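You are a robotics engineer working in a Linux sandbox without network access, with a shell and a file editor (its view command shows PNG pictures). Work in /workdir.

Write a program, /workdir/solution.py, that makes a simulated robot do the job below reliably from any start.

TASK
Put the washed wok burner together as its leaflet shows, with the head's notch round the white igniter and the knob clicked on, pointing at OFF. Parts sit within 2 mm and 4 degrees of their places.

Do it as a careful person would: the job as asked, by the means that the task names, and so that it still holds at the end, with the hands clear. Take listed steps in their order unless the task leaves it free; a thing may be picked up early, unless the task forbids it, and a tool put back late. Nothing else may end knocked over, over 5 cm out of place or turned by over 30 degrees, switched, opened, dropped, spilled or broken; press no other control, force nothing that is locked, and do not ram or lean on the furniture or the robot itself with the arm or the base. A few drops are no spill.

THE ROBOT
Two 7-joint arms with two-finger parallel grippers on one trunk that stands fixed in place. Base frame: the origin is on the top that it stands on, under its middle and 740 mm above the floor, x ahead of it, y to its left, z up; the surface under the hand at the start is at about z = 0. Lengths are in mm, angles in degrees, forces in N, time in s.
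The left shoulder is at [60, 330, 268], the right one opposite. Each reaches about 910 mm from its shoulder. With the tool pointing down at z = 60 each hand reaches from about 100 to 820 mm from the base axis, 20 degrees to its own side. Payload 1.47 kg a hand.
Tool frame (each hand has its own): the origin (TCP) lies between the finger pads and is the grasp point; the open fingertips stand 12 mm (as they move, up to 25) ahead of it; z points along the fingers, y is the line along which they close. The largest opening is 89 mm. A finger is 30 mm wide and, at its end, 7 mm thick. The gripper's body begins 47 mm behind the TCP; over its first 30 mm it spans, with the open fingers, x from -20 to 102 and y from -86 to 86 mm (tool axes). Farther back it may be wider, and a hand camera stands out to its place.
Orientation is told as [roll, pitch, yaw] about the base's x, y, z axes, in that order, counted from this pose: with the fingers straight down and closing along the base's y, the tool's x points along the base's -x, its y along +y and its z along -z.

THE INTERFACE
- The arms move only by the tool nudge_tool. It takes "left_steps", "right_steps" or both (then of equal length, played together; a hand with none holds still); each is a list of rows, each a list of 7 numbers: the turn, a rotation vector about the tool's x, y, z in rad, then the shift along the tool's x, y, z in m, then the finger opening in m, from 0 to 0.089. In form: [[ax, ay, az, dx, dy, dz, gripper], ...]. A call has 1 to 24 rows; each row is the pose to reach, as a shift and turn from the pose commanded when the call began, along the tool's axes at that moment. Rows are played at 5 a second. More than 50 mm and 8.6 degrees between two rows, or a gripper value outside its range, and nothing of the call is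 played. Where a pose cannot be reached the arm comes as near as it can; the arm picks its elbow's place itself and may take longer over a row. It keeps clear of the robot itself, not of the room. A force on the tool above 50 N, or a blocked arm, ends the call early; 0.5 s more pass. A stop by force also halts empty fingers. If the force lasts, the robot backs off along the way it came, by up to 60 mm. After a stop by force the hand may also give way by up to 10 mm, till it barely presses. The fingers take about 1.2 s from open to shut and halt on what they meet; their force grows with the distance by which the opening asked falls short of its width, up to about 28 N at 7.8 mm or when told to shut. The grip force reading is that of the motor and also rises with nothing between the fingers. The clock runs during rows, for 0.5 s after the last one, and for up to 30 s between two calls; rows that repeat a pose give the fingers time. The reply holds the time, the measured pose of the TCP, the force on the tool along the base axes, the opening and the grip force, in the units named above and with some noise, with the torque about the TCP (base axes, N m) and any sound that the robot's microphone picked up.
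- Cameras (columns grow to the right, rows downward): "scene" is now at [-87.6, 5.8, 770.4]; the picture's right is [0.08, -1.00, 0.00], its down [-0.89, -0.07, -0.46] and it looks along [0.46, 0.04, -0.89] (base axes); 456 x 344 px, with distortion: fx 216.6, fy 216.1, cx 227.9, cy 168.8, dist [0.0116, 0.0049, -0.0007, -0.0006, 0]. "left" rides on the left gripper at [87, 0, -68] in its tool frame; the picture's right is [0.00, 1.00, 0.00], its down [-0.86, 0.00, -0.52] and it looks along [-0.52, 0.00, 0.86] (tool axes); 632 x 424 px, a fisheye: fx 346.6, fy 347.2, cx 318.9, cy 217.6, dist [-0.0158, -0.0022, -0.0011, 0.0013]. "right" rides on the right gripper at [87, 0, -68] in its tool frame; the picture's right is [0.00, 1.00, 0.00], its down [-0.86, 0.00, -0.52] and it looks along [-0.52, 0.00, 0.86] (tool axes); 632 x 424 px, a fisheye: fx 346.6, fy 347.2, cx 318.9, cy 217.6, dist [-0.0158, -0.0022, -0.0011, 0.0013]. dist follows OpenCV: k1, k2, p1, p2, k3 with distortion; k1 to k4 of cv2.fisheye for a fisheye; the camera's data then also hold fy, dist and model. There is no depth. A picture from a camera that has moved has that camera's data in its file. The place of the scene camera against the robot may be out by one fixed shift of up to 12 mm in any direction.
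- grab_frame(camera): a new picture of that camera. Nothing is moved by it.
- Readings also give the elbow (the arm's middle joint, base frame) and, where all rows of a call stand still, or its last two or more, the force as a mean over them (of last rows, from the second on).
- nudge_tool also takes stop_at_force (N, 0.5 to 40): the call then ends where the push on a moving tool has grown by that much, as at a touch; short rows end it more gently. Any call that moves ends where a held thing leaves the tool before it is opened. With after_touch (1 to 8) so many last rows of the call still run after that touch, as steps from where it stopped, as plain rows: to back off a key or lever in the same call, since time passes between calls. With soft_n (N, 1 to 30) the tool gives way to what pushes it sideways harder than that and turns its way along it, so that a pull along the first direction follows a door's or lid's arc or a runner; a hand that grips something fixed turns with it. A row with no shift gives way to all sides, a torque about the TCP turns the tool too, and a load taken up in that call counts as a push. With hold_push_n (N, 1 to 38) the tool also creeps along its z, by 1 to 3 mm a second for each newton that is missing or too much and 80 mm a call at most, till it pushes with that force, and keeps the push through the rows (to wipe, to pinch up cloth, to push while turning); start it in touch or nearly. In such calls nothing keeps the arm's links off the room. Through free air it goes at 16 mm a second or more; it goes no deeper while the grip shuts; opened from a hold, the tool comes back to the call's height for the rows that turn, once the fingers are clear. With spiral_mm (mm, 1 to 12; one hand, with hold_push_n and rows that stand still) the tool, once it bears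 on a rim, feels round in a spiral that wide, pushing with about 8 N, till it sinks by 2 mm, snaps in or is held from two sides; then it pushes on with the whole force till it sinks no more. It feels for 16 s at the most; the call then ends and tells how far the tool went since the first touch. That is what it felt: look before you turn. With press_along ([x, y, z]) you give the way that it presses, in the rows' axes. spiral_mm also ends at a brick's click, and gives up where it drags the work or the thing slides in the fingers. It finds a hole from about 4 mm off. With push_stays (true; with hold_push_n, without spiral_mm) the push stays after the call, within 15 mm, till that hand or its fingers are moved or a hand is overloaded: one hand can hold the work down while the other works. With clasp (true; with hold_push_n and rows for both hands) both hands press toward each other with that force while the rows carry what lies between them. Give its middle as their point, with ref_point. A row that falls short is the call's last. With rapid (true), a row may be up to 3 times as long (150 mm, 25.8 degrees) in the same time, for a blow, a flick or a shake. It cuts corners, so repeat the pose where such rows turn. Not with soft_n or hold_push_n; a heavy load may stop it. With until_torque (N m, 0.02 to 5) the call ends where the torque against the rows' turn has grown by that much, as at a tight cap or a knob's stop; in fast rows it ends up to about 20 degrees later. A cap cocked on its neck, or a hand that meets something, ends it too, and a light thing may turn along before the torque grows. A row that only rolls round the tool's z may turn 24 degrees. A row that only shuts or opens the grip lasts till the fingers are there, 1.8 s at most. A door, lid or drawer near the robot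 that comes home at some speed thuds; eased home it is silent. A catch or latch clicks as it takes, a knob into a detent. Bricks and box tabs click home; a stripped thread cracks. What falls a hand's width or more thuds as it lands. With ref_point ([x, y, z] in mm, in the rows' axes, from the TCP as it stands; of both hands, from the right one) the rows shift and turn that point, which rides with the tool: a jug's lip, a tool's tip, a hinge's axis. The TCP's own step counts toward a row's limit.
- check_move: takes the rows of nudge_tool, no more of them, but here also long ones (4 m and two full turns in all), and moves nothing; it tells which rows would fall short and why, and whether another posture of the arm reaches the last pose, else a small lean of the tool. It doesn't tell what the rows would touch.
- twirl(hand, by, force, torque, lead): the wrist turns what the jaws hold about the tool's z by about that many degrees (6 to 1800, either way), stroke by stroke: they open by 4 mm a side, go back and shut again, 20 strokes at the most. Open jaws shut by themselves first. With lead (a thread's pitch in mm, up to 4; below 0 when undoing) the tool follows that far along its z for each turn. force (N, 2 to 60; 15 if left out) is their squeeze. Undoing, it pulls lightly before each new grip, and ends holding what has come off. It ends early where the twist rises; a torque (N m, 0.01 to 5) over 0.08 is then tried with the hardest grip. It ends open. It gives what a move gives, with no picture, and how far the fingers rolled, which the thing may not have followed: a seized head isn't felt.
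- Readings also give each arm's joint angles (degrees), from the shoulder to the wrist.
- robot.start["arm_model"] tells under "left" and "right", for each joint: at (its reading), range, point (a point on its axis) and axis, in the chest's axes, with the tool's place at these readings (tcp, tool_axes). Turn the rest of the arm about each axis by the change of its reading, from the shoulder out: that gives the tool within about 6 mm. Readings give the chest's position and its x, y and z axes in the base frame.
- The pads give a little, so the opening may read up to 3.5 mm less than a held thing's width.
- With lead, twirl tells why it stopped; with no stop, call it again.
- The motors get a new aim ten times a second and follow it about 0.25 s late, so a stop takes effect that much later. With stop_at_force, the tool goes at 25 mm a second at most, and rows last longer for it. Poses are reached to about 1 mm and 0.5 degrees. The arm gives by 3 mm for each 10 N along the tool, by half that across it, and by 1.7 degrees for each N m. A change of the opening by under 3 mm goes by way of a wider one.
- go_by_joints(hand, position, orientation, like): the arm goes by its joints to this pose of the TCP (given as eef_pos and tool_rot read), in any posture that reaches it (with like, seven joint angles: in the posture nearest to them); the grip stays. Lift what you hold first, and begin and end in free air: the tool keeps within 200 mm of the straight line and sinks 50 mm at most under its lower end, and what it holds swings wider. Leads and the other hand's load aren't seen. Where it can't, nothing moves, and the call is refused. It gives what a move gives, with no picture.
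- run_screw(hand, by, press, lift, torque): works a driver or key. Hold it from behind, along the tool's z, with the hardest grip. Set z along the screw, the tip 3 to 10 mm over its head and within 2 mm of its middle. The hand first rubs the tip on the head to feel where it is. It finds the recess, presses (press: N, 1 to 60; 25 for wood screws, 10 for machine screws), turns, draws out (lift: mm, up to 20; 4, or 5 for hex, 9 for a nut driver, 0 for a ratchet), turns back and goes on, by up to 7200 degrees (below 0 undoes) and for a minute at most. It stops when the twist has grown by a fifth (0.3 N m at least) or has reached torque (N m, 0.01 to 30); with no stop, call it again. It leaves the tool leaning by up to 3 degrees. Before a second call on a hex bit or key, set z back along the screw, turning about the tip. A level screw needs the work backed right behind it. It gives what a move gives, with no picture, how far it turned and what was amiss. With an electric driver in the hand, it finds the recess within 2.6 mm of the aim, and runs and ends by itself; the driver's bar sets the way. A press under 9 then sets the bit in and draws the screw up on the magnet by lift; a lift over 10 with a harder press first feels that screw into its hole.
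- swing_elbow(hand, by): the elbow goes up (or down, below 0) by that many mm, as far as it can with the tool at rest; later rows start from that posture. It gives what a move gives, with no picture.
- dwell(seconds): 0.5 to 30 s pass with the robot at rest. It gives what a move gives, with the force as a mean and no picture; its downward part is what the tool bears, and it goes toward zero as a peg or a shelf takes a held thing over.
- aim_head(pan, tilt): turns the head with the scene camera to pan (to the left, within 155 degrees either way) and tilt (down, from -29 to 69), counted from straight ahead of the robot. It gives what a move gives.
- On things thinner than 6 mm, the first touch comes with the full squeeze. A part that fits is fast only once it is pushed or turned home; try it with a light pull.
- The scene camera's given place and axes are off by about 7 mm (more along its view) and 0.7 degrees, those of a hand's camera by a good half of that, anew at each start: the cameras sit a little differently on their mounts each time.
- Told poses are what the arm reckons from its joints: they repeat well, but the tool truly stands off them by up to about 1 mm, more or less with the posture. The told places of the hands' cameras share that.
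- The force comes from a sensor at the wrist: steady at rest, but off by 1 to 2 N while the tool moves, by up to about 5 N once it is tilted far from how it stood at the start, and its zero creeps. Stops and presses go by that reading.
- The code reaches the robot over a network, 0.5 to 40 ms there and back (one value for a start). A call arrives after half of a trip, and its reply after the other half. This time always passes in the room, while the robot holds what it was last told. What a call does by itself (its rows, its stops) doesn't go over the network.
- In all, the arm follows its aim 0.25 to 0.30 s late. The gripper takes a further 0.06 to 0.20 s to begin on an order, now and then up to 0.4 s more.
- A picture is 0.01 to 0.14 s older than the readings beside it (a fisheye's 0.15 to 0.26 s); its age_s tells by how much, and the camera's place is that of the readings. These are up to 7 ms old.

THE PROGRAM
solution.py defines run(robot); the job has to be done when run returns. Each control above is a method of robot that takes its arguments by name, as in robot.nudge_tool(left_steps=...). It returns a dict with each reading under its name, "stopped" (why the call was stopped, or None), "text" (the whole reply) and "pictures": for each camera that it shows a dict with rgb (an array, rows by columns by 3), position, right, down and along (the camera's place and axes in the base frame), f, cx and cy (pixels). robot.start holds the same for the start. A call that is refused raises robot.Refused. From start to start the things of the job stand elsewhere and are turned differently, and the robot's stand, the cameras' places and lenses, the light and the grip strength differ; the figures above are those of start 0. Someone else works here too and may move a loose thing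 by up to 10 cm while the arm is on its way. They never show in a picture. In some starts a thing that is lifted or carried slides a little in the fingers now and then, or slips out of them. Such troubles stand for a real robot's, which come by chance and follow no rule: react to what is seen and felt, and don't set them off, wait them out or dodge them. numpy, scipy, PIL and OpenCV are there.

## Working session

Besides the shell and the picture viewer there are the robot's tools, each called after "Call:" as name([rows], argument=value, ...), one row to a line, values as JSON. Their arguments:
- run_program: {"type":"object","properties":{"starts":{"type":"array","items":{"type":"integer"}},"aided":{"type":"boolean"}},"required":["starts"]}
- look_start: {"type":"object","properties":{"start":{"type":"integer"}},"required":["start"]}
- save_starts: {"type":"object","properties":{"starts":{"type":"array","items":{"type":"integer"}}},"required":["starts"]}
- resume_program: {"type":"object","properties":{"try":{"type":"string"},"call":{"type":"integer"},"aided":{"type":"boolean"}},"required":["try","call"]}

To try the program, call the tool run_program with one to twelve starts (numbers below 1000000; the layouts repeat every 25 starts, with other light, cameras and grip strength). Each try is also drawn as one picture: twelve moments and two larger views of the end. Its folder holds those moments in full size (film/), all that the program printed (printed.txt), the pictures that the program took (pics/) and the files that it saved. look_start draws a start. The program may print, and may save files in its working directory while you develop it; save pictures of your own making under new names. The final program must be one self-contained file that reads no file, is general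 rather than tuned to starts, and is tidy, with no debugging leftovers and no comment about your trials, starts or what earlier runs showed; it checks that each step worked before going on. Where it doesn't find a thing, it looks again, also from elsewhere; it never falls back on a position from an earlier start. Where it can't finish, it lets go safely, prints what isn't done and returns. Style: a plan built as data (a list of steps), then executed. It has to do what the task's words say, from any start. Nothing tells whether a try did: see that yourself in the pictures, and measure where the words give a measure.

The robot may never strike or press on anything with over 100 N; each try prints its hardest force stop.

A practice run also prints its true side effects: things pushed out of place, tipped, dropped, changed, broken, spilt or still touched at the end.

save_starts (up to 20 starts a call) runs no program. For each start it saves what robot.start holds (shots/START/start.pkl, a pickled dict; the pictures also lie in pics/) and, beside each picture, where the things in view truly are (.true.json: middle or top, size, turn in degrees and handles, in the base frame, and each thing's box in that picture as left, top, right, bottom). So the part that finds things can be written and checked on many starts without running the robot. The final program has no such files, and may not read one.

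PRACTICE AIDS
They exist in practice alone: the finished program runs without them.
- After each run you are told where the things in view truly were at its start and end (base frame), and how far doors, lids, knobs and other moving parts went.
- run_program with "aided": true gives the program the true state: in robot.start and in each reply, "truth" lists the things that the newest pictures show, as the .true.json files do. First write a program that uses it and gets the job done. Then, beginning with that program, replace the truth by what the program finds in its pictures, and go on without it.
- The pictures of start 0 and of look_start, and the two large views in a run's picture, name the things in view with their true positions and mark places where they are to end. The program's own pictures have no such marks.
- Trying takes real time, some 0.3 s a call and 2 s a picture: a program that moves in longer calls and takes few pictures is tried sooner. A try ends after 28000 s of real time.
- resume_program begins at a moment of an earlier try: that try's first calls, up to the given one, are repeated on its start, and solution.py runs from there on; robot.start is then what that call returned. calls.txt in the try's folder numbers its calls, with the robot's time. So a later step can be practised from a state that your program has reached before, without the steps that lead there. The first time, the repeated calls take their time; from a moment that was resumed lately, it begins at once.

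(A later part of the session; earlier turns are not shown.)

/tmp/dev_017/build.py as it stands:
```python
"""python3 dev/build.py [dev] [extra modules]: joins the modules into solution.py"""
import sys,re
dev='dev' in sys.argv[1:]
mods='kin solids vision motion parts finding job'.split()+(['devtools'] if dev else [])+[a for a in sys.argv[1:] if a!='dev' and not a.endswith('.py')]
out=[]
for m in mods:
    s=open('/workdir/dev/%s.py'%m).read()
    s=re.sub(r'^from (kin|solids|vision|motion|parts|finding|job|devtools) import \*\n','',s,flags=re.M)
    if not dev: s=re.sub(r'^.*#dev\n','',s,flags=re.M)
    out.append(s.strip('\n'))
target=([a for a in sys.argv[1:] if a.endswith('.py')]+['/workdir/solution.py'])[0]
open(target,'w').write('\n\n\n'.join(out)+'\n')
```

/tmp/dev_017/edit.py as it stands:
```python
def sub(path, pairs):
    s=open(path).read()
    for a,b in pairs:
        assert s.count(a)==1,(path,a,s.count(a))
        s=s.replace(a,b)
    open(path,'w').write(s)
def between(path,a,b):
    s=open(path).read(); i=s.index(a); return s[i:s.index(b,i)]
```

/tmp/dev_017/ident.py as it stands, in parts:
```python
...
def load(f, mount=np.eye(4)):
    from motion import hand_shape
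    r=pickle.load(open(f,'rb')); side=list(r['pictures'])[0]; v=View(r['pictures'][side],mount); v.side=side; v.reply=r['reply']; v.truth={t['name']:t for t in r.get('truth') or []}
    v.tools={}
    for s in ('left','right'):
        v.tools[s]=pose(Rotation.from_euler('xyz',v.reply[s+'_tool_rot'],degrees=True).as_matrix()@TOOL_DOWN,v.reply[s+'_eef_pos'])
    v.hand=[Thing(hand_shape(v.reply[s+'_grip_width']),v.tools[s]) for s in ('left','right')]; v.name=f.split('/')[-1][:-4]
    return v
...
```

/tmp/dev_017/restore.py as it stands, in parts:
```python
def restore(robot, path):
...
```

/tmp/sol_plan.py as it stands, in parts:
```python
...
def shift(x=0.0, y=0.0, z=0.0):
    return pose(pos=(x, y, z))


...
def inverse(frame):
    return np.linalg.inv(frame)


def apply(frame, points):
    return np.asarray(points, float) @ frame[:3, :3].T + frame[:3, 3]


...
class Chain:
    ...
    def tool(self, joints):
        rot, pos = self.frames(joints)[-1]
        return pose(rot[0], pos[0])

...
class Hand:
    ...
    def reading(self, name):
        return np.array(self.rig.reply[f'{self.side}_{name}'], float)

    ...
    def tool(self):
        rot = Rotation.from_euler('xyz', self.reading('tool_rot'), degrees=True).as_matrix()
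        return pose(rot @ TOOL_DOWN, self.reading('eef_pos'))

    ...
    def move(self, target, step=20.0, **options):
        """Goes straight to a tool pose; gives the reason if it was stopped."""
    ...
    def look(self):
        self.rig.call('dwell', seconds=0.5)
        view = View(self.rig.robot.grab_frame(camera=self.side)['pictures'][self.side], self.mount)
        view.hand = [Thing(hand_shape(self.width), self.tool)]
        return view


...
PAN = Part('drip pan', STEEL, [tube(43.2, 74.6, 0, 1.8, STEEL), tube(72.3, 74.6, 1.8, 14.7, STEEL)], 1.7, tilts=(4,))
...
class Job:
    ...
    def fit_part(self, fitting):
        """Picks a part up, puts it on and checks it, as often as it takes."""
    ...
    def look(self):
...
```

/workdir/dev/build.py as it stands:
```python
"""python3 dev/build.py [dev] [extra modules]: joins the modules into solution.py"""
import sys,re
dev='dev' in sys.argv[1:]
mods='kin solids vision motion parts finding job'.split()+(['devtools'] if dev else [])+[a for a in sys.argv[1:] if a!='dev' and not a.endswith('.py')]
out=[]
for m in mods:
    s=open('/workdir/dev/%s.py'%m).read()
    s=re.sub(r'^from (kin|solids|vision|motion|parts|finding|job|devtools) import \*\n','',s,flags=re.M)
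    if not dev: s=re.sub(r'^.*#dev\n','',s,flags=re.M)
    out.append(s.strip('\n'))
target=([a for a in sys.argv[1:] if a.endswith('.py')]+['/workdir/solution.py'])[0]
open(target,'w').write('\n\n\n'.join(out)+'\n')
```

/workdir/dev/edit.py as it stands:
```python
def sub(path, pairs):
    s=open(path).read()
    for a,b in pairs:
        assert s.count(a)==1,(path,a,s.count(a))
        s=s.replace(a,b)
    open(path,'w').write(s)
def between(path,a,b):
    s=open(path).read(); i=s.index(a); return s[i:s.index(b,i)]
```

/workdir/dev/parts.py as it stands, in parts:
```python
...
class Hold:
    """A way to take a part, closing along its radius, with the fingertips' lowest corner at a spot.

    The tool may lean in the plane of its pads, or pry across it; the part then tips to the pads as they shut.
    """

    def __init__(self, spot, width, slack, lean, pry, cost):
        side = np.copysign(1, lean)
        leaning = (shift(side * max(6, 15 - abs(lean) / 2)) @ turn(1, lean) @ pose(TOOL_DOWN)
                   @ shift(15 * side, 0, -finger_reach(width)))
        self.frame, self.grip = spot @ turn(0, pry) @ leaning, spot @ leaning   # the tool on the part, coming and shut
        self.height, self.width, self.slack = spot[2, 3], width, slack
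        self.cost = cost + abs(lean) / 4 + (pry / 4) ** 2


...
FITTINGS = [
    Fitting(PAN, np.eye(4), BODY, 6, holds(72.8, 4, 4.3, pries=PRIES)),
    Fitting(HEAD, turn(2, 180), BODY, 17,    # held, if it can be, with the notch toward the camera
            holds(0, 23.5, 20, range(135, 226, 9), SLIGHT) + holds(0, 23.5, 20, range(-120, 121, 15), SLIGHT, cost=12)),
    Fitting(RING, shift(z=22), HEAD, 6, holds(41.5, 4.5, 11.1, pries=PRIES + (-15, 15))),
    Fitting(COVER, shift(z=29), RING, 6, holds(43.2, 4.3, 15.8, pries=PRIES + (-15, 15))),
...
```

Call:
run_program(starts=[37,26,38,39,40,41,42,43,44,50,51,57], aided=true)

```text
start 37: the program ran to its end; ended at 552 s after 358 calls; force stops 0; side effects: none; picture: runs/020_start37/film.png
truly, at the start (base frame, mm): wok burner body middle [331.0, 90.0, 44.0], turned -90.0 degrees; drip pan middle [400.0, -187.0, 17.0], turned -94.0 degrees; burner head middle [238.0, -143.0, 26.0], turned 108.0 degrees; large brass flame ring middle [191.0, 602.0, 12.0], turned 69.0 degrees; black ring cover middle [320.0, 323.0, 14.0], turned 175.0 degrees; small brass flame crown middle [502.0, 200.0, 8.0], turned 95.0 degrees; small black burner cap middle [480.0, 327.0, 14.0], turned -75.0 degrees; square iron grate middle [424.0, 516.0, 32.0], turned -114.0 degrees; iron wok ring middle [401.0, -399.0, 24.0], turned 21.0 degrees; gas knob middle [221.0, -372.0, 23.0], turned 154.0 degrees; burner board middle [324.0, -270.0, 5.0], turned -94.0 degrees; wok burner leaflet middle [643.0, 88.0, 133.0], turned -92.0 degrees; grate board middle [350.0, 418.0, 5.0], turned -87.0 degrees
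truly, at the end (base frame, mm): wok burner body middle [331.0, 90.0, 44.0], turned -90.0 degrees; drip pan middle [348.0, 90.0, 63.0], turned -79.0 degrees; burner head middle [348.0, 90.0, 72.0], turned -90.0 degrees; large brass flame ring middle [349.0, 91.0, 84.0], turned -96.0 degrees; black ring cover middle [349.0, 91.0, 89.0], turned -170.0 degrees; small black burner cap middle [349.0, 90.0, 92.0], turned -150.0 degrees; square iron grate middle [349.0, 91.0, 83.0], turned -180.0 degrees; iron wok ring middle [349.0, 91.0, 118.0], turned -180.0 degrees; gas knob middle [226.0, 30.0, 71.0], turned -90.0 degrees
Trying again with the drip pan, as the fingers met something beside it.

start 26: the program ran to its end; ended at 664 s after 424 calls; force stops 0; side effects: none; picture: runs/020_start26/film.png
truly, at the start (base frame, mm): wok burner body middle [343.0, 94.0, 44.0], turned -90.0 degrees; drip pan middle [425.0, -137.0, 17.0], turned -88.0 degrees; burner head middle [259.0, -132.0, 26.0], turned 2.0 degrees; large brass flame ring middle [210.0, 532.0, 16.0], turned -19.0 degrees; black ring cover middle [175.0, 367.0, 11.0], turned 93.0 degrees; small brass flame crown middle [468.0, 364.0, 17.0], turned 165.0 degrees; small black burner cap middle [300.0, 312.0, 14.0], turned -7.0 degrees; square iron grate middle [504.0, 519.0, 32.0], turned 165.0 degrees; iron wok ring middle [452.0, -393.0, 24.0], turned -58.0 degrees; gas knob middle [263.0, -219.0, 23.0], turned -152.0 degrees; wok burner leaflet middle [642.0, 90.0, 133.0], turned -90.0 degrees; burner board middle [358.0, -228.0, 5.0], turned -88.0 degrees; grate board middle [367.0, 432.0, 5.0], turned -91.0 degrees
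truly, at the end (base frame, mm): wok burner body middle [343.0, 94.0, 44.0], turned -90.0 degrees; drip pan middle [361.0, 95.0, 63.0], turned -118.0 degrees; burner head middle [360.0, 95.0, 72.0], turned -89.0 degrees; large brass flame ring middle [361.0, 94.0, 84.0], turned -33.0 degrees; black ring cover middle [361.0, 94.0, 89.0], turned 114.0 degrees; small black burner cap middle [360.0, 94.0, 92.0], turned -127.0 degrees; square iron grate middle [360.0, 94.0, 83.0], turned 90.0 degrees; iron wok ring middle [360.0, 95.0, 118.0], turned 90.0 degrees; gas knob middle [238.0, 33.0, 71.0], turned -89.0 degrees
Trying again with the black ring cover, as it slipped out of the fingers.
Trying again with the black ring cover, as it slipped out of the fingers.
Trying again with the brass flame crown, as the fingers missed it.
Trying again with the wok ring, as it slipped out of the fingers.

start 38: the program ran to its end; ended at 536 s after 362 calls; force stops 0; side effects: none; picture: runs/020_start38/film.png
truly, at the start (base frame, mm): wok burner body middle [356.0, 50.0, 44.0], turned -92.0 degrees; drip pan middle [429.0, -197.0, 17.0], turned -90.0 degrees; burner head middle [199.0, -235.0, 26.0], turned -103.0 degrees; large brass flame ring middle [288.0, 540.0, 14.0], turned 154.0 degrees; black ring cover middle [221.0, 371.0, 14.0], turned 147.0 degrees; small brass flame crown middle [344.0, 357.0, 17.0], turned -87.0 degrees; small black burner cap middle [432.0, 223.0, 14.0], turned 152.0 degrees; square iron grate middle [526.0, 432.0, 32.0], turned 24.0 degrees; iron wok ring middle [509.0, -404.0, 23.0], turned -58.0 degrees; gas knob middle [211.0, -341.0, 23.0], turned 147.0 degrees; wok burner leaflet middle [647.0, 51.0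, 133.0], turned -89.0 degrees; burner board middle [359.0, -286.0, 5.0], turned -90.0 degrees; grate board middle [362.0, 362.0, 5.0], turned -88.0 degrees
truly, at the end (base frame, mm): wok burner body middle [356.0, 50.0, 44.0], turned -92.0 degrees; drip pan middle [374.0, 50.0, 63.0], turned -106.0 degrees; burner head middle [374.0, 49.0, 72.0], turned -92.0 degrees; large brass flame ring middle [374.0, 50.0, 84.0], turned -29.0 degrees; black ring cover middle [374.0, 50.0, 89.0], turned -170.0 degrees; small black burner cap middle [374.0, 49.0, 92.0], turned 44.0 degrees; square iron grate middle [374.0, 50.0, 83.0], turned -2.0 degrees; iron wok ring middle [373.0, 50.0, 118.0], turned -2.0 degrees; gas knob middle [248.0, -6.0, 71.0], turned -92.0 degrees

start 39: the program ran to its end; ended at 526 s after 342 calls; force stops 0; side effects: none; picture: runs/020_start39/film.png
truly, at the start (base frame, mm): wok burner body middle [318.0, -54.0, 44.0], turned -94.0 degrees; drip pan middle [399.0, -303.0, 17.0], turned -91.0 degrees; burner head middle [62.0, -142.0, 17.0], turned -88.0 degrees; large brass flame ring middle [157.0, 457.0, 7.0], turned 56.0 degrees; black ring cover middle [206.0, 225.0, 13.0], turned -115.0 degrees; small brass flame crown middle [206.0, 345.0, 15.0], turned 100.0 degrees; small black burner cap middle [492.0, 134.0, 14.0], turned -45.0 degrees; square iron grate middle [481.0, 344.0, 32.0], turned -133.0 degrees; iron wok ring middle [423.0, -558.0, 24.0], turned 73.0 degrees; gas knob middle [282.0, -411.0, 23.0], turned 89.0 degrees; wok burner leaflet middle [646.0, -3.0, 133.0], turned -90.0 degrees; grate board middle [372.0, 255.0, 5.0], turned -90.0 degrees; burner board middle [327.0, -389.0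, 5.0], turned -91.0 degrees
truly, at the end (base frame, mm): wok burner body middle [318.0, -54.0, 44.0], turned -94.0 degrees; drip pan middle [336.0, -55.0, 63.0], turned -49.0 degrees; burner head middle [336.0, -56.0, 72.0], turned -93.0 degrees; large brass flame ring middle [336.0, -55.0, 84.0], turned 82.0 degrees; black ring cover middle [336.0, -54.0, 89.0], turned -105.0 degrees; small brass flame crown middle [335.0, -55.0, 85.0], turned 158.0 degrees; small black burner cap middle [335.0, -56.0, 92.0], turned -49.0 degrees; square iron grate middle [336.0, -55.0, 83.0], turned 177.0 degrees; iron wok ring middle [336.0, -55.0, 118.0], turned 177.0 degrees; gas knob middle [209.0, -108.0, 71.0], turned -93.0 degrees

start 40: the program ran to its end; ended at 558 s after 363 calls; force stops 0; side effects: none; picture: runs/020_start40/film.png
truly, at the start (base frame, mm): wok burner body middle [328.0, 126.0, 44.0], turned -89.0 degrees; drip pan middle [442.0, -87.0, 17.0], turned -90.0 degrees; burner head middle [289.0, -151.0, 26.0], turned -88.0 degrees; large brass flame ring middle [173.0, 627.0, 13.0], turned -169.0 degrees; black ring cover middle [156.0, 480.0, 12.0], turned 174.0 degrees; small brass flame crown middle [328.0, 436.0, 17.0], turned 89.0 degrees; small black burner cap middle [442.0, 397.0, 14.0], turned -78.0 degrees; square iron grate middle [448.0, 589.0, 32.0], turned -28.0 degrees; iron wok ring middle [438.0, -363.0, 22.0], turned -3.0 degrees; gas knob middle [155.0, -255.0, 14.0], turned 74.0 degrees; burner board middle [372.0, -175.0, 5.0], turned -90.0 degrees; wok burner leaflet middle [644.0, 193.0, 133.0], turned -90.0 degrees; grate board middle [338.0, 497.0, 5.0], turned -96.0 degrees
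truly, at the end (base frame, mm): wok burner body middle [328.0, 126.0, 44.0], turned -89.0 degrees; drip pan middle [346.0, 126.0, 63.0], turned -119.0 degrees; burner head middle [345.0, 126.0, 72.0], turned -89.0 degrees; large brass flame ring middle [344.0, 126.0, 84.0], turned 28.0 degrees; black ring cover middle [345.0, 126.0, 89.0], turned 9.0 degrees; small black burner cap middle [346.0, 126.0, 92.0], turned -152.0 degrees; square iron grate middle [344.0, 127.0, 83.0], turned -179.0 degrees; iron wok ring middle [345.0, 127.0, 118.0], turned 1.0 degrees; gas knob middle [224.0, 64.0, 71.0], turned -90.0 degrees

start 41: the program ran to its end; ended at 627 s after 413 calls; force stops 0; side effects: none; picture: runs/020_start41/film.png
truly, at the start (base frame, mm): wok burner body middle [315.0, 126.0, 44.0], turned -91.0 degrees; drip pan middle [416.0, -121.0, 17.0], turned -91.0 degrees; burner head middle [210.0, -182.0, 26.0], turned -90.0 degrees; large brass flame ring middle [160.0, 615.0, 12.0], turned 97.0 degrees; black ring cover middle [171.0, 478.0, 11.0], turned -164.0 degrees; small brass flame crown middle [205.0, 371.0, 17.0], turned -51.0 degrees; small black burner cap middle [417.0, 335.0, 14.0], turned -76.0 degrees; square iron grate middle [495.0, 603.0, 32.0], turned 64.0 degrees; iron wok ring middle [357.0, -332.0, 24.0], turned 85.0 degrees; gas knob middle [222.0, -276.0, 23.0], turned -67.0 degrees; burner board middle [345.0, -208.0, 5.0], turned -91.0 degrees; wok burner leaflet middle [643.0, 128.0, 133.0], turned -89.0 degrees; grate board middle [350.0, 502.0, 5.0], turned -90.0 degrees
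truly, at the end (base frame, mm): wok burner body middle [315.0, 126.0, 44.0], turned -91.0 degrees; drip pan middle [333.0, 126.0, 63.0], turned -91.0 degrees; burner head middle [332.0, 126.0, 72.0], turned -90.0 degrees; large brass flame ring middle [332.0, 126.0, 84.0], turned -5.0 degrees; black ring cover middle [333.0, 126.0, 89.0], turned -148.0 degrees; small black burner cap middle [332.0, 125.0, 92.0], turned -77.0 degrees; square iron grate middle [332.0, 126.0, 83.0], turned 89.0 degrees; iron wok ring middle [333.0, 125.0, 118.0], turned 89.0 degrees; gas knob middle [209.0, 67.0, 71.0], turned -91.0 degrees
Trying again with the brass flame ring, as it slipped out of the fingers.

start 42: the program ran to its end; ended at 571 s after 364 calls; force stops 0; side effects: none; picture: runs/020_start42/film.png
truly, at the start (base frame, mm): wok burner body middle [299.0, 30.0, 44.0], turned -90.0 degrees; drip pan middle [405.0, -211.0, 17.0], turned -90.0 degrees; burner head middle [222.0, -230.0, 26.0], turned 10.0 degrees; large brass flame ring middle [329.0, 368.0, 16.0], turned 40.0 degrees; black ring cover middle [181.0, 318.0, 11.0], turned 178.0 degrees; small brass flame crown middle [203.0, 180.0, 13.0], turned -177.0 degrees; small black burner cap middle [400.0, 203.0, 14.0], turned -137.0 degrees; square iron grate middle [526.0, 457.0, 32.0], turned -101.0 degrees; iron wok ring middle [491.0, -413.0, 24.0], turned -46.0 degrees; gas knob middle [288.0, -361.0, 23.0], turned 10.0 degrees; wok burner leaflet middle [648.0, 57.0, 133.0], turned -90.0 degrees; burner board middle [334.0, -299.0, 5.0], turned -90.0 degrees; grate board middle [372.0, 355.0, 5.0], turned -90.0 degrees
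truly, at the end (base frame, mm): wok burner body middle [299.0, 30.0, 44.0], turned -90.0 degrees; drip pan middle [316.0, 31.0, 63.0], turned -62.0 degrees; burner head middle [317.0, 30.0, 72.0], turned -90.0 degrees; large brass flame ring middle [317.0, 31.0, 84.0], turned 54.0 degrees; black ring cover middle [317.0, 30.0, 89.0], turned -26.0 degrees; small brass flame crown middle [317.0, 30.0, 85.0], turned 140.0 degrees; small black burner cap middle [317.0, 30.0, 92.0], turned 162.0 degrees; square iron grate middle [317.0, 30.0, 83.0], turned 180.0 degrees; iron wok ring middle [316.0, 30.0, 118.0], turned 90.0 degrees; gas knob middle [193.0, -29.0, 71.0], turned -90.0 degrees
Trying again with the drip pan, as the fingers met something beside it.
Trying again with the black ring cover, as it slipped out of the fingers.

start 43: the program ran to its end; ended at 503 s after 332 calls; force stops 0; side effects: none; picture: runs/020_start43/film.png
truly, at the start (base frame, mm): wok burner body middle [337.0, 139.0, 44.0], turned -88.0 degrees; drip pan middle [437.0, -76.0, 17.0], turned 5.0 degrees; burner head middle [192.0, -105.0, 22.0], turned 64.0 degrees; large brass flame ring middle [231.0, 634.0, 16.0], turned 84.0 degrees; black ring cover middle [224.0, 382.0, 14.0], turned -142.0 degrees; small brass flame crown middle [456.0, 423.0, 17.0], turned -21.0 degrees; small black burner cap middle [414.0, 321.0, 14.0], turned -45.0 degrees; square iron grate middle [392.0, 586.0, 32.0], turned 85.0 degrees; iron wok ring middle [507.0, -251.0, 24.0], turned -103.0 degrees; gas knob middle [304.0, -296.0, 23.0], turned -122.0 degrees; burner board middle [368.0, -172.0, 5.0], turned -91.0 degrees; wok burner leaflet middle [644.0, 169.0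, 133.0], turned -90.0 degrees; grate board middle [341.0, 475.0, 5.0], turned -90.0 degrees
truly, at the end (base frame, mm): wok burner body middle [337.0, 139.0, 44.0], turned -88.0 degrees; drip pan middle [355.0, 141.0, 63.0], turned -24.0 degrees; burner head middle [354.0, 140.0, 72.0], turned -88.0 degrees; large brass flame ring middle [355.0, 141.0, 84.0], turned -80.0 degrees; black ring cover middle [355.0, 140.0, 89.0], turned -49.0 degrees; small brass flame crown middle [355.0, 140.0, 85.0], turned -94.0 degrees; small black burner cap middle [356.0, 140.0, 92.0], turned -73.0 degrees; square iron grate middle [354.0, 139.0, 83.0], turned -88.0 degrees; iron wok ring middle [355.0, 140.0, 118.0], turned -88.0 degrees; gas knob middle [234.0, 75.0, 71.0], turned -87.0 degrees

start 44: the program ran to its end; ended at 522 s after 338 calls; force stops 0; side effects: none; picture: runs/020_start44/film.png
truly, at the start (base frame, mm): wok burner body middle [331.0, 140.0, 44.0], turned -90.0 degrees; drip pan middle [410.0, -131.0, 17.0], turned -96.0 degrees; burner head middle [210.0, -73.0, 26.0], turned 18.0 degrees; large brass flame ring middle [205.0, 596.0, 14.0], turned 86.0 degrees; black ring cover middle [260.0, 342.0, 14.0], turned 4.0 degrees; small brass flame crown middle [244.0, 484.0, 17.0], turned 33.0 degrees; small black burner cap middle [480.0, 357.0, 14.0], turned 4.0 degrees; square iron grate middle [456.0, 592.0, 32.0], turned -28.0 degrees; iron wok ring middle [479.0, -357.0, 22.0], turned -18.0 degrees; gas knob middle [240.0, -196.0, 23.0], turned 159.0 degrees; burner board middle [331.0, -211.0, 5.0], turned -96.0 degrees; grate board middle [369.0, 455.0, 5.0], turned -91.0 degrees
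truly, at the end (base frame, mm): wok burner body middle [331.0, 140.0, 44.0], turned -90.0 degrees; drip pan middle [349.0, 140.0, 63.0], turned -172.0 degrees; burner head middle [349.0, 141.0, 72.0], turned -89.0 degrees; large brass flame ring middle [349.0, 140.0, 84.0], turned 24.0 degrees; black ring cover middle [349.0, 141.0, 89.0], turned -132.0 degrees; small brass flame crown middle [349.0, 141.0, 85.0], turned -73.0 degrees; small black burner cap middle [350.0, 141.0, 92.0], turned -41.0 degrees; square iron grate middle [349.0, 141.0, 83.0], turned -90.0 degrees; iron wok ring middle [350.0, 141.0, 118.0], turned 90.0 degrees; gas knob middle [226.0, 80.0, 71.0], turned -90.0 degrees

start 50: the program ran to its end; ended at 590 s after 394 calls; force stops 0; side effects: none; picture: runs/020_start50/film.png
truly, at the start (base frame, mm): wok burner body middle [331.0, 40.0, 44.0], turned -90.0 degrees; drip pan middle [442.0, -187.0, 17.0], turned -90.0 degrees; burner head middle [107.0, -115.0, 17.0], turned 74.0 degrees; large brass flame ring middle [232.0, 538.0, 12.0], turned 12.0 degrees; black ring cover middle [182.0, 285.0, 11.0], turned -1.0 degrees; small brass flame crown middle [237.0, 430.0, 17.0], turned -120.0 degrees; small black burner cap middle [470.0, 195.0, 14.0], turned 46.0 degrees; square iron grate middle [494.0, 457.0, 32.0], turned 137.0 degrees; iron wok ring middle [389.0, -439.0, 24.0], turned -31.0 degrees; gas knob middle [123.0, -220.0, 14.0], turned -26.0 degrees; burner board middle [372.0, -275.0, 5.0], turned -90.0 degrees; wok burner leaflet middle [642.0, 40.0, 133.0], turned -90.0 degrees; grate board middle [372.0, 355.0, 5.0], turned -90.0 degrees
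truly, at the end (base frame, mm): wok burner body middle [331.0, 40.0, 44.0], turned -90.0 degrees; drip pan middle [350.0, 41.0, 63.0], turned -104.0 degrees; burner head middle [349.0, 40.0, 72.0], turned -90.0 degrees; large brass flame ring middle [350.0, 40.0, 84.0], turned -3.0 degrees; black ring cover middle [350.0, 40.0, 89.0], turned 28.0 degrees; small black burner cap middle [350.0, 39.0, 92.0], turned -29.0 degrees; square iron grate middle [349.0, 40.0, 83.0], turned 90.0 degrees; iron wok ring middle [350.0, 40.0, 118.0], turned -90.0 degrees; gas knob middle [226.0, -20.0, 71.0], turned -89.0 degrees

start 51: the program ran to its end; ended at 660 s after 430 calls; force stops 0; side effects: none; picture: runs/020_start51/film.png
truly, at the start (base frame, mm): wok burner body middle [343.0, 94.0, 44.0], turned -90.0 degrees; drip pan middle [425.0, -137.0, 17.0], turned -88.0 degrees; burner head middle [259.0, -132.0, 26.0], turned 2.0 degrees; large brass flame ring middle [210.0, 533.0, 16.0], turned -19.0 degrees; black ring cover middle [175.0, 367.0, 11.0], turned 93.0 degrees; small brass flame crown middle [468.0, 364.0, 17.0], turned 165.0 degrees; small black burner cap middle [299.0, 312.0, 14.0], turned -7.0 degrees; square iron grate middle [504.0, 520.0, 32.0], turned 165.0 degrees; iron wok ring middle [452.0, -393.0, 24.0], turned -58.0 degrees; gas knob middle [263.0, -219.0, 23.0], turned -152.0 degrees; burner board middle [358.0, -227.0, 5.0], turned -88.0 degrees; wok burner leaflet middle [642.0, 90.0, 133.0], turned -90.0 degrees; grate board middle [366.0, 432.0, 5.0], turned -91.0 degrees
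truly, at the end (base frame, mm): wok burner body middle [343.0, 94.0, 44.0], turned -90.0 degrees; drip pan middle [360.0, 95.0, 63.0], turned -117.0 degrees; burner head middle [361.0, 95.0, 72.0], turned -89.0 degrees; large brass flame ring middle [362.0, 95.0, 84.0], turned -33.0 degrees; black ring cover middle [361.0, 95.0, 89.0], turned 50.0 degrees; small brass flame crown middle [361.0, 95.0, 85.0], turned 105.0 degrees; small black burner cap middle [361.0, 95.0, 92.0], turned -51.0 degrees; square iron grate middle [360.0, 94.0, 83.0], turned 91.0 degrees; iron wok ring middle [361.0, 95.0, 118.0], turned 0.0 degrees; gas knob middle [238.0, 33.0, 71.0], turned -89.0 degrees
Trying again with the black ring cover, as it slipped out of the fingers.

start 57: the program ran to its end; ended at 547 s after 352 calls; force stops 0; side effects: none; picture: runs/020_start57/film.png
truly, at the start (base frame, mm): wok burner body middle [277.0, -61.0, 44.0], turned -91.0 degrees; drip pan middle [419.0, -317.0, 17.0], turned -99.0 degrees; burner head middle [226.0, -304.0, 26.0], turned 76.0 degrees; large brass flame ring middle [204.0, 387.0, 15.0], turned -31.0 degrees; black ring cover middle [178.0, 249.0, 12.0], turned 178.0 degrees; small brass flame crown middle [165.0, 93.0, 8.0], turned -172.0 degrees; small black burner cap middle [485.0, 185.0, 14.0], turned 130.0 degrees; square iron grate middle [452.0, 406.0, 32.0], turned 165.0 degrees; iron wok ring middle [477.0, -528.0, 24.0], turned 51.0 degrees; gas knob middle [281.0, -512.0, 23.0], turned 98.0 degrees; wok burner leaflet middle [642.0, -4.0, 133.0], turned -88.0 degrees; burner board middle [335.0, -393.0, 5.0], turned -99.0 degrees; grate board middle [356.0, 250.0, 5.0], turned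 -89.0 degrees
truly, at the end (base frame, mm): wok burner body middle [277.0, -61.0, 44.0], turned -91.0 degrees; drip pan middle [294.0, -61.0, 63.0], turned -87.0 degrees; burner head middle [294.0, -60.0, 72.0], turned -90.0 degrees; large brass flame ring middle [294.0, -61.0, 84.0], turned -93.0 degrees; black ring cover middle [295.0, -61.0, 89.0], turned 147.0 degrees; small black burner cap middle [294.0, -61.0, 92.0], turned 21.0 degrees; square iron grate middle [294.0, -61.0, 83.0], turned 0.0 degrees; iron wok ring middle [294.0, -60.0, 118.0], turned 89.0 degrees; gas knob middle [171.0, -120.0, 71.0], turned -91.0 degrees
Trying again with the black burner cap, as the fingers met something beside it.
```

```bash
cd /workdir && for r in 020_start37 020_start42; do echo $r; awk '/== drip pan/{f=1} /  held/{if(f)exit} f' runs/$r/log.txt | grep -v choose| cut -c1-150; done; echo 57;  awk '/== black burner cap/{f=1} /  held/{if(f)exit} f' runs/020_start57/log.txt | grep -v choose| cut -c1-150; for r in 26 51 42; do echo cover $r; awk '/== black ring cover/{f=1} /  held/{if(f){print;exit}} f' runs/020_start$r/log.txt | grep -B1 -E "down|gripped|STOPPED|held" | cut -c1-130; done; for r in runs/020_*; do echo $r $(grep -c "\] == " $r/log.txt) $(grep -c lowered $r/log.txt) $(grep -c "  check" $r/log.txt) $(grep -c REFUSED $r/log.txt) $(grep "\] == " $r/log.txt | sed -E 's/.*== (.*) [0-9]+ [0-9.]+/\1/' | uniq -d | tr '\n' ','); done
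```

```text
020_start37
[53 p14] == drip pan 53 84.5
[57 p15]   recognise drip pan 1 0.79 at [ 400.1 -187.2    9.5] t0.3 y-0.0 | ERR [ 0.2 -0.2 -0. ] yaw 0.0 true tilt 0
[60 p16]   recognise drip pan 2 0.63 at [ 400.4 -187.4    9.3] t0.2 y-0.0 | ERR [ 0.4 -0.4 -0.2] yaw 0.0 true tilt 0
[63 p16]   down [ 0.37  0.02 -8.71  0.05  0.01  0.1 ]
[63 p16] TROUBLE the fingers met something beside it
[66 p16] == drip pan 66 117.8
[69 p17]   recognise drip pan 1 0.66 at [ 400.4 -187.4    8.9] t0.4 y0.0 | ERR [ 0.4 -0.4 -0.6] yaw 0.0 true tilt 0
[72 p18]   recognise drip pan 2 0.65 at [ 400.6 -187.2    9. ] t0.4 y-0.0 | ERR [ 0.6 -0.2 -0.5] yaw 0.0 true tilt 0
[75 p18]   down [-0.29 -0.03  0.01  0.1   0.11 -0.  ]
[76 p18]   gripped 4.4 4.3
020_start42
[49 p14] == drip pan 49 80.0
[53 p15]   recognise drip pan 1 0.77 at [ 403.8 -211.2    9.2] t0.3 y-0.0 | ERR [-1.2 -0.3 -0.3] yaw 0.0 true tilt 0
[56 p16]   recognise drip pan 2 0.7 at [ 404.1 -211.1    9.2] t0.3 y-0.0 | ERR [-0.8 -0.2 -0.3] yaw 0.0 true tilt 0
[59 p16]   down [  0.11  -0.35 -11.35   0.14  -0.35   0.1 ]
[59 p16] TROUBLE the fingers met something beside it
[62 p16] == drip pan 62 113.9
[65 p17]   recognise drip pan 1 0.73 at [ 393.5 -276.6    9.4] t0.2 y0.0 | ERR [-0.5  0.4 -0.1] yaw 0.0 true tilt 0
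[68 p18]   recognise drip pan 2 0.71 at [ 393.7 -276.6    9.3] t0.2 y0.0 | ERR [-0.2  0.4 -0.2] yaw 0.0 true tilt 0
[71 p18]   down [-0.19  0.33 -0.21  0.17  0.1  -0.  ]
[72 p18]   gripped 3.9 4.3
57
[216 p47] == black burner cap 216 340.2
[221 p48]   recognise black burner cap 1 0.9 at [485.2 184.5   8.9] t0.0 y-0.0 | ERR [ 0.2 -0.5 -0.1] yaw 0.0 true tilt 0
[225 p49]   recognise black burner cap 2 0.89 at [485.1 184.5   8.8] t0.0 y0.0 | ERR [ 0.1 -0.5 -0.2] yaw 0.0 true tilt 0
[228 p49]   down [ 0.69  0.07 -6.2   0.17 -0.09  0.2 ]
[228 p49] TROUBLE the fingers met something beside it
[231 p49] == black burner cap 231 364.9
[234 p50]   recognise black burner cap 1 0.9 at [442.6 216.7   8.8] t0.0 y-0.0 | ERR [-0.3 -0.3 -0.2] yaw 0.0 true tilt 0
[237 p51]   recognise black burner cap 2 0.89 at [442.8 216.7   8.8] t0.1 y-0.0 | ERR [-0.2 -0.3 -0.2] yaw 0.0 true tilt 0
[240 p51]   down [ 0.22  0.2   0.92  0.04  0.07 -0.  ]
[241 p51]   gripped 42.4 42.9
cover 26
[162 p37]   choose right cost 16.6 hold cost 4.0 up 0.0 yaw -119 tilt 4
[165 p37]   down [-0.19  0.11 -0.25  0.26  0.07  0.05]
[166 p37]   gripped 16.0 15.8
[168 p37] STOPPED nudge_tool stopped in row 5 (right hand): the held thing left the tool; the commanded pose is now the measured o
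--
[179 p39]   choose right cost 16.0 hold cost 4.0 up 0.0 yaw 45 tilt 6
[182 p39]   down [-0.17  0.31 -0.32  0.19 -0.15  0.12]
[183 p39]   gripped 16.3 15.8
[185 p39] STOPPED nudge_tool stopped in row 6 (right hand): the held thing left the tool; the commanded pose is now the measured o
--
[202 p41]   choose right cost 10.0 hold cost 0.0 up 0.0 yaw -135 tilt 0
[205 p41]   down [ 0.07  0.51 -0.49  0.01 -0.19 -0.  ]
[206 p41]   gripped 16.0 15.8
[210 p42]   held 0.84 change [ 0.73 -1.52  0.19 -0.07  0.15  0.  ] at [217.4 378.6 107.4] t0.2 y0.1 | ERR [ 0.4 -1.4  0.4] yaw 0.0
cover 51
[155 p35]   choose right cost 14.2 hold cost 4.0 up 0.0 yaw -120 tilt 4
[158 p35]   down [-0.03 -0.   -0.52  0.21 -0.25 -0.15]
[159 p35]   gripped 15.9 15.8
[161 p35] STOPPED nudge_tool stopped in row 5 (right hand): the held thing left the tool; the commanded pose is now the measured o
--
[170 p37]   choose right cost 16.0 hold cost 4.0 up 0.0 yaw -119 tilt 5
[173 p37]   down [-0.37  0.7  -0.48 -0.03 -0.03 -0.07]
[174 p37]   gripped 16.4 15.8
[178 p38]   held 0.84 change [ 1.68 -0.65 -5.89 -3.88 -6.47 -0.  ] at [200.9 392.  105.3] t9.0 y0.9 | ERR [0.1 1.  0.3] yaw 0.0 tr
cover 42
[165 p37]   choose right cost 10.3 hold cost 4.0 up 0.0 yaw -135 tilt 6
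[168 p37]   down [ 0.17  0.31 -0.2   0.14  0.05  0.04]
[169 p37]   gripped 16.3 15.8
[171 p37] STOPPED nudge_tool stopped in row 6 (right hand): the held thing left the tool; the commanded pose is now the measured o
--
[182 p39]   choose right cost 10.2 hold cost 4.0 up 0.0 yaw 31 tilt 8
[185 p39]   down [-0.04 -0.18 -0.33 -0.21 -0.04 -0.  ]
[186 p39]   gripped 16.3 15.8
[190 p40]   held 0.86 change [ 1.71 -1.72 -5.64 -6.78 -3.76  0.  ] at [207.4 337.3 108.9] t8.7 y0.4 | ERR [ 0.6 -0.7 -0.1] yaw 0.0
runs/020_start26 13 10 10 0 black ring cover,brass flame crown,wok ring,
runs/020_start37 10 10 10 0 drip pan,
runs/020_start38 9 11 10 0
runs/020_start39 9 9 10 0
runs/020_start40 10 9 13 0 black ring cover,
runs/020_start41 11 11 13 0 brass flame ring,black ring cover,
runs/020_start42 11 9 10 0 drip pan,black ring cover,
runs/020_start43 9 8 10 0
runs/020_start44 9 9 11 0
runs/020_start50 9 16 10 0
runs/020_start51 11 15 14 0 black ring cover,
runs/020_start57 10 9 10 0 black burner cap,
```

```bash
cd /workdir; for r in 26 51 42; do grep -m1 "recognise black ring cover 1" runs/020_start$r/log.txt | cut -c1-60; done; sed -n 58,64p runs/020_start37/calls.txt; cat > dev/x9.py <<'E'
def run(robot):
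    job = restore(robot, '/workdir/runs/020_start37/p016.pkl'); hand = job.hands['right']
    print(robot.start['text'][:900])
    print('pan', job.loose[PAN].frame[:3, 3], 'tool in pan', apply(inverse(job.loose[PAN].frame), hand.tool[:3, 3]), hand.width)
    hand.order = hand.width; hand.look()
    hand.aim = hand.tool
    for k in range(4):
        hand.move(shift(z=-2) @ hand.aim, step=2, stop_at_force=4)
        print(hand.tool[:3, 3], hand.reading('ft_force'), hand.reading('ft_torque'), hand.rig.reply['stopped'])
E
python3 dev/build.py dev restore x9
```

```text
[155 p36]   recognise black ring cover 1 0.84 at [176.8 366.
[148 p34]   recognise black ring cover 1 0.84 at [175.9 368.
[161 p36]   recognise black ring cover 1 0.8 at [181.3 317. 
58 106.6 s go_by_joints
59 107.7 s dwell
60 107.7 s grab_frame
61 109.9 s nudge_tool
62 110.9 s nudge_tool
63 112.8 s nudge_tool
64 114.4 s nudge_tool
```

Call:
resume_program(try="020_start37", call=63, aided=true)

```text
start 37: the program ran to its end; ended at 119 s after 6 calls; force stops 0; side effects: wb head is still touched; picture: runs/021_start37/film.png
truly, at the start (base frame, mm): wok burner body middle [331.0, 90.0, 44.0], turned -90.0 degrees; drip pan middle [400.0, -187.0, 17.0], turned -94.0 degrees; burner head middle [238.0, -143.0, 26.0], turned 108.0 degrees; large brass flame ring middle [191.0, 602.0, 12.0], turned 69.0 degrees; black ring cover middle [320.0, 323.0, 14.0], turned 175.0 degrees; small brass flame crown middle [502.0, 200.0, 8.0], turned 95.0 degrees; small black burner cap middle [480.0, 327.0, 14.0], turned -75.0 degrees; square iron grate middle [424.0, 516.0, 32.0], turned -114.0 degrees; iron wok ring middle [401.0, -399.0, 24.0], turned 21.0 degrees; gas knob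 middle [221.0, -372.0, 23.0], turned 154.0 degrees; burner board middle [324.0, -270.0, 5.0], turned -94.0 degrees; wok burner leaflet middle [643.0, 88.0, 133.0], turned -92.0 degrees; grate board middle [350.0, 418.0, 5.0], turned -87.0 degrees
truly, at the end (base frame, mm): wok burner body middle [331.0, 90.0, 44.0], turned -90.0 degrees; drip pan middle [400.0, -187.0, 17.0], turned -94.0 degrees; burner head middle [271.0, -182.0, 32.0], turned 111.0 degrees; large brass flame ring middle [191.0, 602.0, 12.0], turned 69.0 degrees; black ring cover middle [320.0, 323.0, 14.0], turned 175.0 degrees; small brass flame crown middle [502.0, 200.0, 8.0], turned 95.0 degrees; small black burner cap middle [480.0, 327.0, 14.0], turned -75.0 degrees; square iron grate middle [424.0, 516.0, 32.0], turned -114.0 degrees; iron wok ring middle [401.0, -399.0, 24.0], turned 21.0 degrees; gas knob middle [221.0, -372.0, 23.0], turned 154.0 degrees; burner board middle [324.0, -270.0, 5.0], turned -94.0 degrees; wok burner leaflet middle [643.0, 88.0, 133.0], turned -92.0 degrees
time_s: 112.8
left_eef_pos: [330.2, 330.6, 468.1]
left_tool_rot: [-0.1, 0.0, 180.0]
left_ft_force: [-0.1, -0.1, -0.1]
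left_ft_torque: [0.01, -0.01, -0.01]
left_grip_width: 88.8
left_grip_force: 0.0
left_joint angles: [-2.1, -32.4, 1.2, 105.9, 0.6, 106.4, -1.0]
left_elbow: [-51.8, 325.0, 543.9]
right_eef_pos: [327.6, -186.9, 46.7]
right_tool_rot: [-0.2, 0.1, -90.1]
right_ft_force: [-0.2, -0.1, 1.8]
right_ft_torque: [0.01, 0.01, -0.02]
right_grip_width: 20.0
right_grip_force: 0.3
right_joint angles: [25.8, -9.1, 2.4, 162.5, 1.4, 26.7, -62.9]
right_elbow: [64.1, -325.8, 566.0]
right joints allow a turn about the tool's z of: [280.0, -120.0]
chest position: [0.0, -0.0, 268.1]
chest axes: [[1.0, 0.0, 0.0], [0.0, 1.0, 0.0], [0.0, 0.0, 1.0]]
head pan, tilt: [9.7, 59.3]
stopped in row 7 (right hand): the force on the tool changed by as much as was asked; the commanded pose now lies on the row's 
pan [ 400.12 -187.19    9.48] tool in pan [-72.7    0.28  36.86] 20.0
[ 328.  -186.8   46.8] [-0.1  0.2  0.7] [-0.02 -0.01  0.  ] stopped in row 2 (right hand): the force on the tool changed by as much as was asked; the commanded pose now lies on the row's line, as far along as the tool got
[ 327.9 -186.8   46.7] [0.  0.2 0.9] [-0.01 -0.02 -0.01] stopped in row 2 (right hand): the force on the tool changed by as much as was asked; the commanded pose now lies on the row's line, as far along as the tool got
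[ 327.8 -186.8   46.7] [-0.2  0.4  0.8] [-0.04 -0.04 -0.02] stopped in row 1 (right hand): the force on the tool changed by as much as was asked; the commanded pose now lies on the row's line, as far along as the tool got
[ 327.7 -186.8   46.7] [0.  0.2 0.8] [-0.01 -0.01 -0.02] stopped in row 1 (right hand): the force on the tool changed by as much as was asked; the commanded pose now lies on the row's line, as far along as the tool got
```

```bash
cd /workdir && python3 - <<'E'
import sys; sys.path.insert(0,'dev')
from edit import sub, between
s=open('dev/parts.py').read()
if 'spot = spot @' not in s:
  sub('dev/parts.py',[("""        side = np.copysign(1, lean)
""","""        side, spot = np.copysign(1, lean), spot @ shift(z=-width * abs(np.sin(np.radians(pry))))
"""),("""    The tool may lean in the plane of its pads, or pry across it; the part then tips to the pads as they shut.
""","""    The tool may lean in the plane of its pads, or pry across it; it then grips deeper, and the part tips to the pads.
""")])
E
sed -n '/^class Hold/,/^def holds/p' dev/parts.py
cat > dev/x9.py <<'E'
def run(robot):
    p = robot.start['right_eef_pos']
    best = None
    for path in ('020_start26/p036', '020_start51/p034', '020_start42/p036'):
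        r = _pickle.load(open('/workdir/runs/%s.pkl' % path, 'rb'))['reply']
        d = sum(np.linalg.norm(np.subtract(r[s + '_eef_pos'], robot.start[s + '_eef_pos'])) for s in ('left', 'right')) + abs(r['time_s'] - robot.start['time_s'])
        best = min(best or (1e9, ''), (d, path))
    print(best)
    job = restore(robot, '/workdir/runs/%s.pkl' % best[1])
    job.fit_part(FITTINGS[3])
    print(''.join(l[:140].rstrip() + '\n' for l in open('log.txt') if any(k in l for k in ('down', 'gripped', 'held', 'lowered', 'check', 'TROUBLE', 'choose'))))
E
python3 dev/build.py dev restore x9
```

```text
class Hold:
    """A way to take a part, closing along its radius, with the fingertips' lowest corner at a spot.

    The tool may lean in the plane of its pads, or pry across it; it then grips deeper, and the part tips to the pads.
    """

    def __init__(self, spot, width, slack, lean, pry, cost):
        side, spot = np.copysign(1, lean), spot @ shift(z=-width * abs(np.sin(np.radians(pry))))
        leaning = (shift(side * max(6, 15 - abs(lean) / 2)) @ turn(1, lean) @ pose(TOOL_DOWN)
                   @ shift(15 * side, 0, -finger_reach(width)))
        self.frame, self.grip = spot @ turn(0, pry) @ leaning, spot @ leaning   # the tool on the part, coming and shut
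        self.height, self.width, self.slack = spot[2, 3], width, slack
        self.cost = cost + abs(lean) / 4 + (pry / 4) ** 2


def holds(radius, height, width, angles=range(0, 360, 15), leans=(0,), pries=(0,), places=(np.eye(4),), cost=0.0):
```

Call:
resume_program(try="020_start26", call=155, aided=true)

```text
start 26: the program ran to its end; ended at 349 s after 62 calls; force stops 0; side effects: none; picture: runs/022_start26/film.png
truly, at the start (base frame, mm): wok burner body middle [343.0, 94.0, 44.0], turned -90.0 degrees; drip pan middle [425.0, -137.0, 17.0], turned -88.0 degrees; burner head middle [259.0, -132.0, 26.0], turned 2.0 degrees; large brass flame ring middle [210.0, 532.0, 16.0], turned -19.0 degrees; black ring cover middle [175.0, 367.0, 11.0], turned 93.0 degrees; small brass flame crown middle [468.0, 364.0, 17.0], turned 165.0 degrees; small black burner cap middle [300.0, 312.0, 14.0], turned -7.0 degrees; square iron grate middle [504.0, 519.0, 32.0], turned 165.0 degrees; iron wok ring middle [452.0, -393.0, 24.0], turned -58.0 degrees; gas knob middle [263.0, -219.0, 23.0], turned -152.0 degrees; wok burner leaflet middle [642.0, 90.0, 133.0], turned -90.0 degrees; burner board middle [358.0, -228.0, 5.0], turned -88.0 degrees; grate board middle [367.0, 432.0, 5.0], turned -91.0 degrees
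truly, at the end (base frame, mm): wok burner body middle [343.0, 94.0, 44.0], turned -90.0 degrees; drip pan middle [361.0, 95.0, 63.0], turned -118.0 degrees; burner head middle [360.0, 94.0, 72.0], turned -89.0 degrees; large brass flame ring middle [361.0, 95.0, 84.0], turned -33.0 degrees; black ring cover middle [361.0, 94.0, 89.0], turned 45.0 degrees; small brass flame crown middle [468.0, 364.0, 17.0], turned 165.0 degrees; small black burner cap middle [300.0, 312.0, 14.0], turned -7.0 degrees; square iron grate middle [504.0, 520.0, 32.0], turned 165.0 degrees; iron wok ring middle [452.0, -393.0, 24.0], turned -58.0 degrees; gas knob middle [263.0, -219.0, 23.0], turned -152.0 degrees; wok burner leaflet middle [642.0, 90.0, 133.0], turned -90.0 degrees; burner board middle [358.0, -228.0, 5.0], turned -88.0 degrees; grate board middle [367.0, 432.0, 5.0], turned -91.0 degrees
(np.float64(0.4968118785068347), '020_start26/p036')
Trying again with the black ring cover, as it has tipped in the fingers.
[155 p0]   choose right cost 19.8 hold cost 4.0 up 0.0 yaw -120 tilt 4
[158 p1]   choose right cost 18.9 hold cost 4.0 up 0.0 yaw -120 tilt 4
[165 p2]   choose right cost 19.4 hold cost 4.0 up 0.0 yaw -120 tilt 4
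[168 p2]   down [-0.49 -0.23 -0.01 -0.02 -0.03  0.27]
[169 p2]   gripped 16.0 15.8
[173 p3]   held 0.19 change [  2.19  -1.15  -4.52 -23.92   4.31  -1.15] at [178.2 364.6 106.1] t20.7 y-0.7 | ERR [ -9.4 -17.7   7.8] yaw 0.0
[173 p3] TROUBLE it has tipped in the fingers
[179 p3]   choose right cost 13.8 hold cost 0.0 up 0.0 yaw -150 tilt 4
[186 p4]   choose right cost 21.3 hold cost 4.0 up 0.0 yaw -105 tilt 2
[194 p5]   choose right cost 21.7 hold cost 4.0 up 0.0 yaw -105 tilt 2
[197 p5]   down [-0.61  0.06 -0.32 -0.19  0.08 -0.08]
[198 p5]   gripped 16.3 15.8
[202 p6]   held 0.81 change [ 1.16 -1.78 -5.89 -2.01 -7.36  0.  ] at [183.6 382.8 104.3] t6.3 y-0.3 | ERR [ 0.  -1.2  0.3] yaw 0.0 true tilt
[207 p7]   held 0.75 change [ 0.23  0.18  2.48  0.77  3.21 -0.  ] at [360.7  92.7 106.5] t3.3 y-29.8 | ERR [-0.1 -1.5  0.5] yaw 0.0 true til
[211 p8]   held 0.83 change [-0.03 -0.19 -0.04  0.13 -0.03 -0.  ] at [360.5  92.7  85.1] t0.0 y-29.9 | ERR [-0.5 -1.3  0.1] yaw 0.0 true til
[211 p8]   lowered drop 0.0 seen [0.59 0.77 0.12 0.  ] [-0.4  0.7 -0.3]
[217 p9]   check 1 0.81 [0.53 0.25 0.09 0.  ] at [360.4  93.   84.2] t0.2 y-29.9 | ERR [-0.6 -1.   0.2] yaw 0.0 true tilt 0
```

Call:
resume_program(try="020_start42", call=161, aided=true)

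```text
start 42: the program ran to its end; ended at 328 s after 47 calls; force stops 0; side effects: none; picture: runs/023_start42/film.png
truly, at the start (base frame, mm): wok burner body middle [299.0, 30.0, 44.0], turned -90.0 degrees; drip pan middle [405.0, -211.0, 17.0], turned -90.0 degrees; burner head middle [222.0, -230.0, 26.0], turned 10.0 degrees; large brass flame ring middle [329.0, 368.0, 16.0], turned 40.0 degrees; black ring cover middle [181.0, 318.0, 11.0], turned 178.0 degrees; small brass flame crown middle [203.0, 180.0, 13.0], turned -177.0 degrees; small black burner cap middle [400.0, 203.0, 14.0], turned -137.0 degrees; square iron grate middle [526.0, 457.0, 32.0], turned -101.0 degrees; iron wok ring middle [491.0, -413.0, 24.0], turned -46.0 degrees; gas knob middle [288.0, -361.0, 23.0], turned 10.0 degrees; wok burner leaflet middle [648.0, 57.0, 133.0], turned -90.0 degrees; burner board middle [334.0, -299.0, 5.0], turned -90.0 degrees; grate board middle [372.0, 355.0, 5.0], turned -90.0 degrees
truly, at the end (base frame, mm): wok burner body middle [299.0, 30.0, 44.0], turned -90.0 degrees; drip pan middle [316.0, 31.0, 63.0], turned -62.0 degrees; burner head middle [317.0, 30.0, 72.0], turned -90.0 degrees; large brass flame ring middle [317.0, 31.0, 84.0], turned 54.0 degrees; black ring cover middle [317.0, 30.0, 89.0], turned -53.0 degrees; small brass flame crown middle [203.0, 180.0, 13.0], turned -177.0 degrees; small black burner cap middle [400.0, 203.0, 14.0], turned -137.0 degrees; square iron grate middle [525.0, 458.0, 32.0], turned -101.0 degrees; iron wok ring middle [491.0, -413.0, 24.0], turned -46.0 degrees; gas knob middle [288.0, -361.0, 23.0], turned 10.0 degrees; grate board middle [372.0, 355.0,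 5.0], turned -90.0 degrees; wok burner leaflet middle [648.0, 57.0, 133.0], turned -90.0 degrees; burner board middle [334.0, -299.0, 5.0], turned -90.0 degrees
(np.float64(0.5732050807568956), '020_start42/p036')
Trying again with the black ring cover, as it slipped out of the fingers.
[161 p0]   choose right cost 11.8 hold cost 4.0 up 0.0 yaw -135 tilt 6
[164 p1]   choose right cost 11.0 hold cost 4.0 up 0.0 yaw -135 tilt 6
[168 p2]   choose right cost 11.0 hold cost 4.0 up 0.0 yaw -135 tilt 6
[171 p2]   down [-0.07  0.34 -0.17  0.17  0.01  0.07]
[172 p2]   gripped 16.3 15.8
[174 p2] STOPPED nudge_tool stopped in row 6 (right hand): the held thing left the tool; the commanded pose is now the measured one
[174 p2] TROUBLE it slipped out of the fingers
[177 p2]   choose right cost 6.8 hold cost 0.0 up 0.0 yaw 30 tilt 6
[181 p3]   choose right cost 10.9 hold cost 4.0 up 0.0 yaw 30 tilt 9
[185 p4]   choose right cost 10.8 hold cost 4.0 up 0.0 yaw 30 tilt 9
[188 p4]   down [ 0.04 -0.49  0.06 -0.01 -0.19 -0.07]
[189 p4]   gripped 16.3 15.8
[193 p5]   held 0.86 change [ 1.   -0.27 -3.15 -3.74 -1.52  0.  ] at [207.7 338.8 112.3] t7.5 y-0.1 | ERR [ 0.1 -0.5  0.3] yaw 0.0 true tilt
[198 p6]   held 0.79 change [-1.59  0.31  1.59  1.51  0.74  0.  ] at [318.3  28.6 105.7] t1.5 y164.4 | ERR [ 0.3 -1.2  0.7] yaw 0.0 true til
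[202 p7]   held 0.67 change [ 0.15 -0.11 -0.02  0.04  0.11 -0.  ] at [317.3  29.   89.3] t0.2 y164.4 | ERR [ 0.4 -1.   0.3] yaw 0.0 true til
[202 p7]   lowered drop 4.5 seen [0.25 4.59 0.07 0.  ] [-0.2  0.5 -1.2]
[208 p8]   check 1 0.79 [ 0.54 -0.11  0.24  0.  ] at [317.1  29.3  83.9] t0.3 y164.4 | ERR [ 0.1 -0.7 -0.1] yaw 0.0 true tilt 0
```

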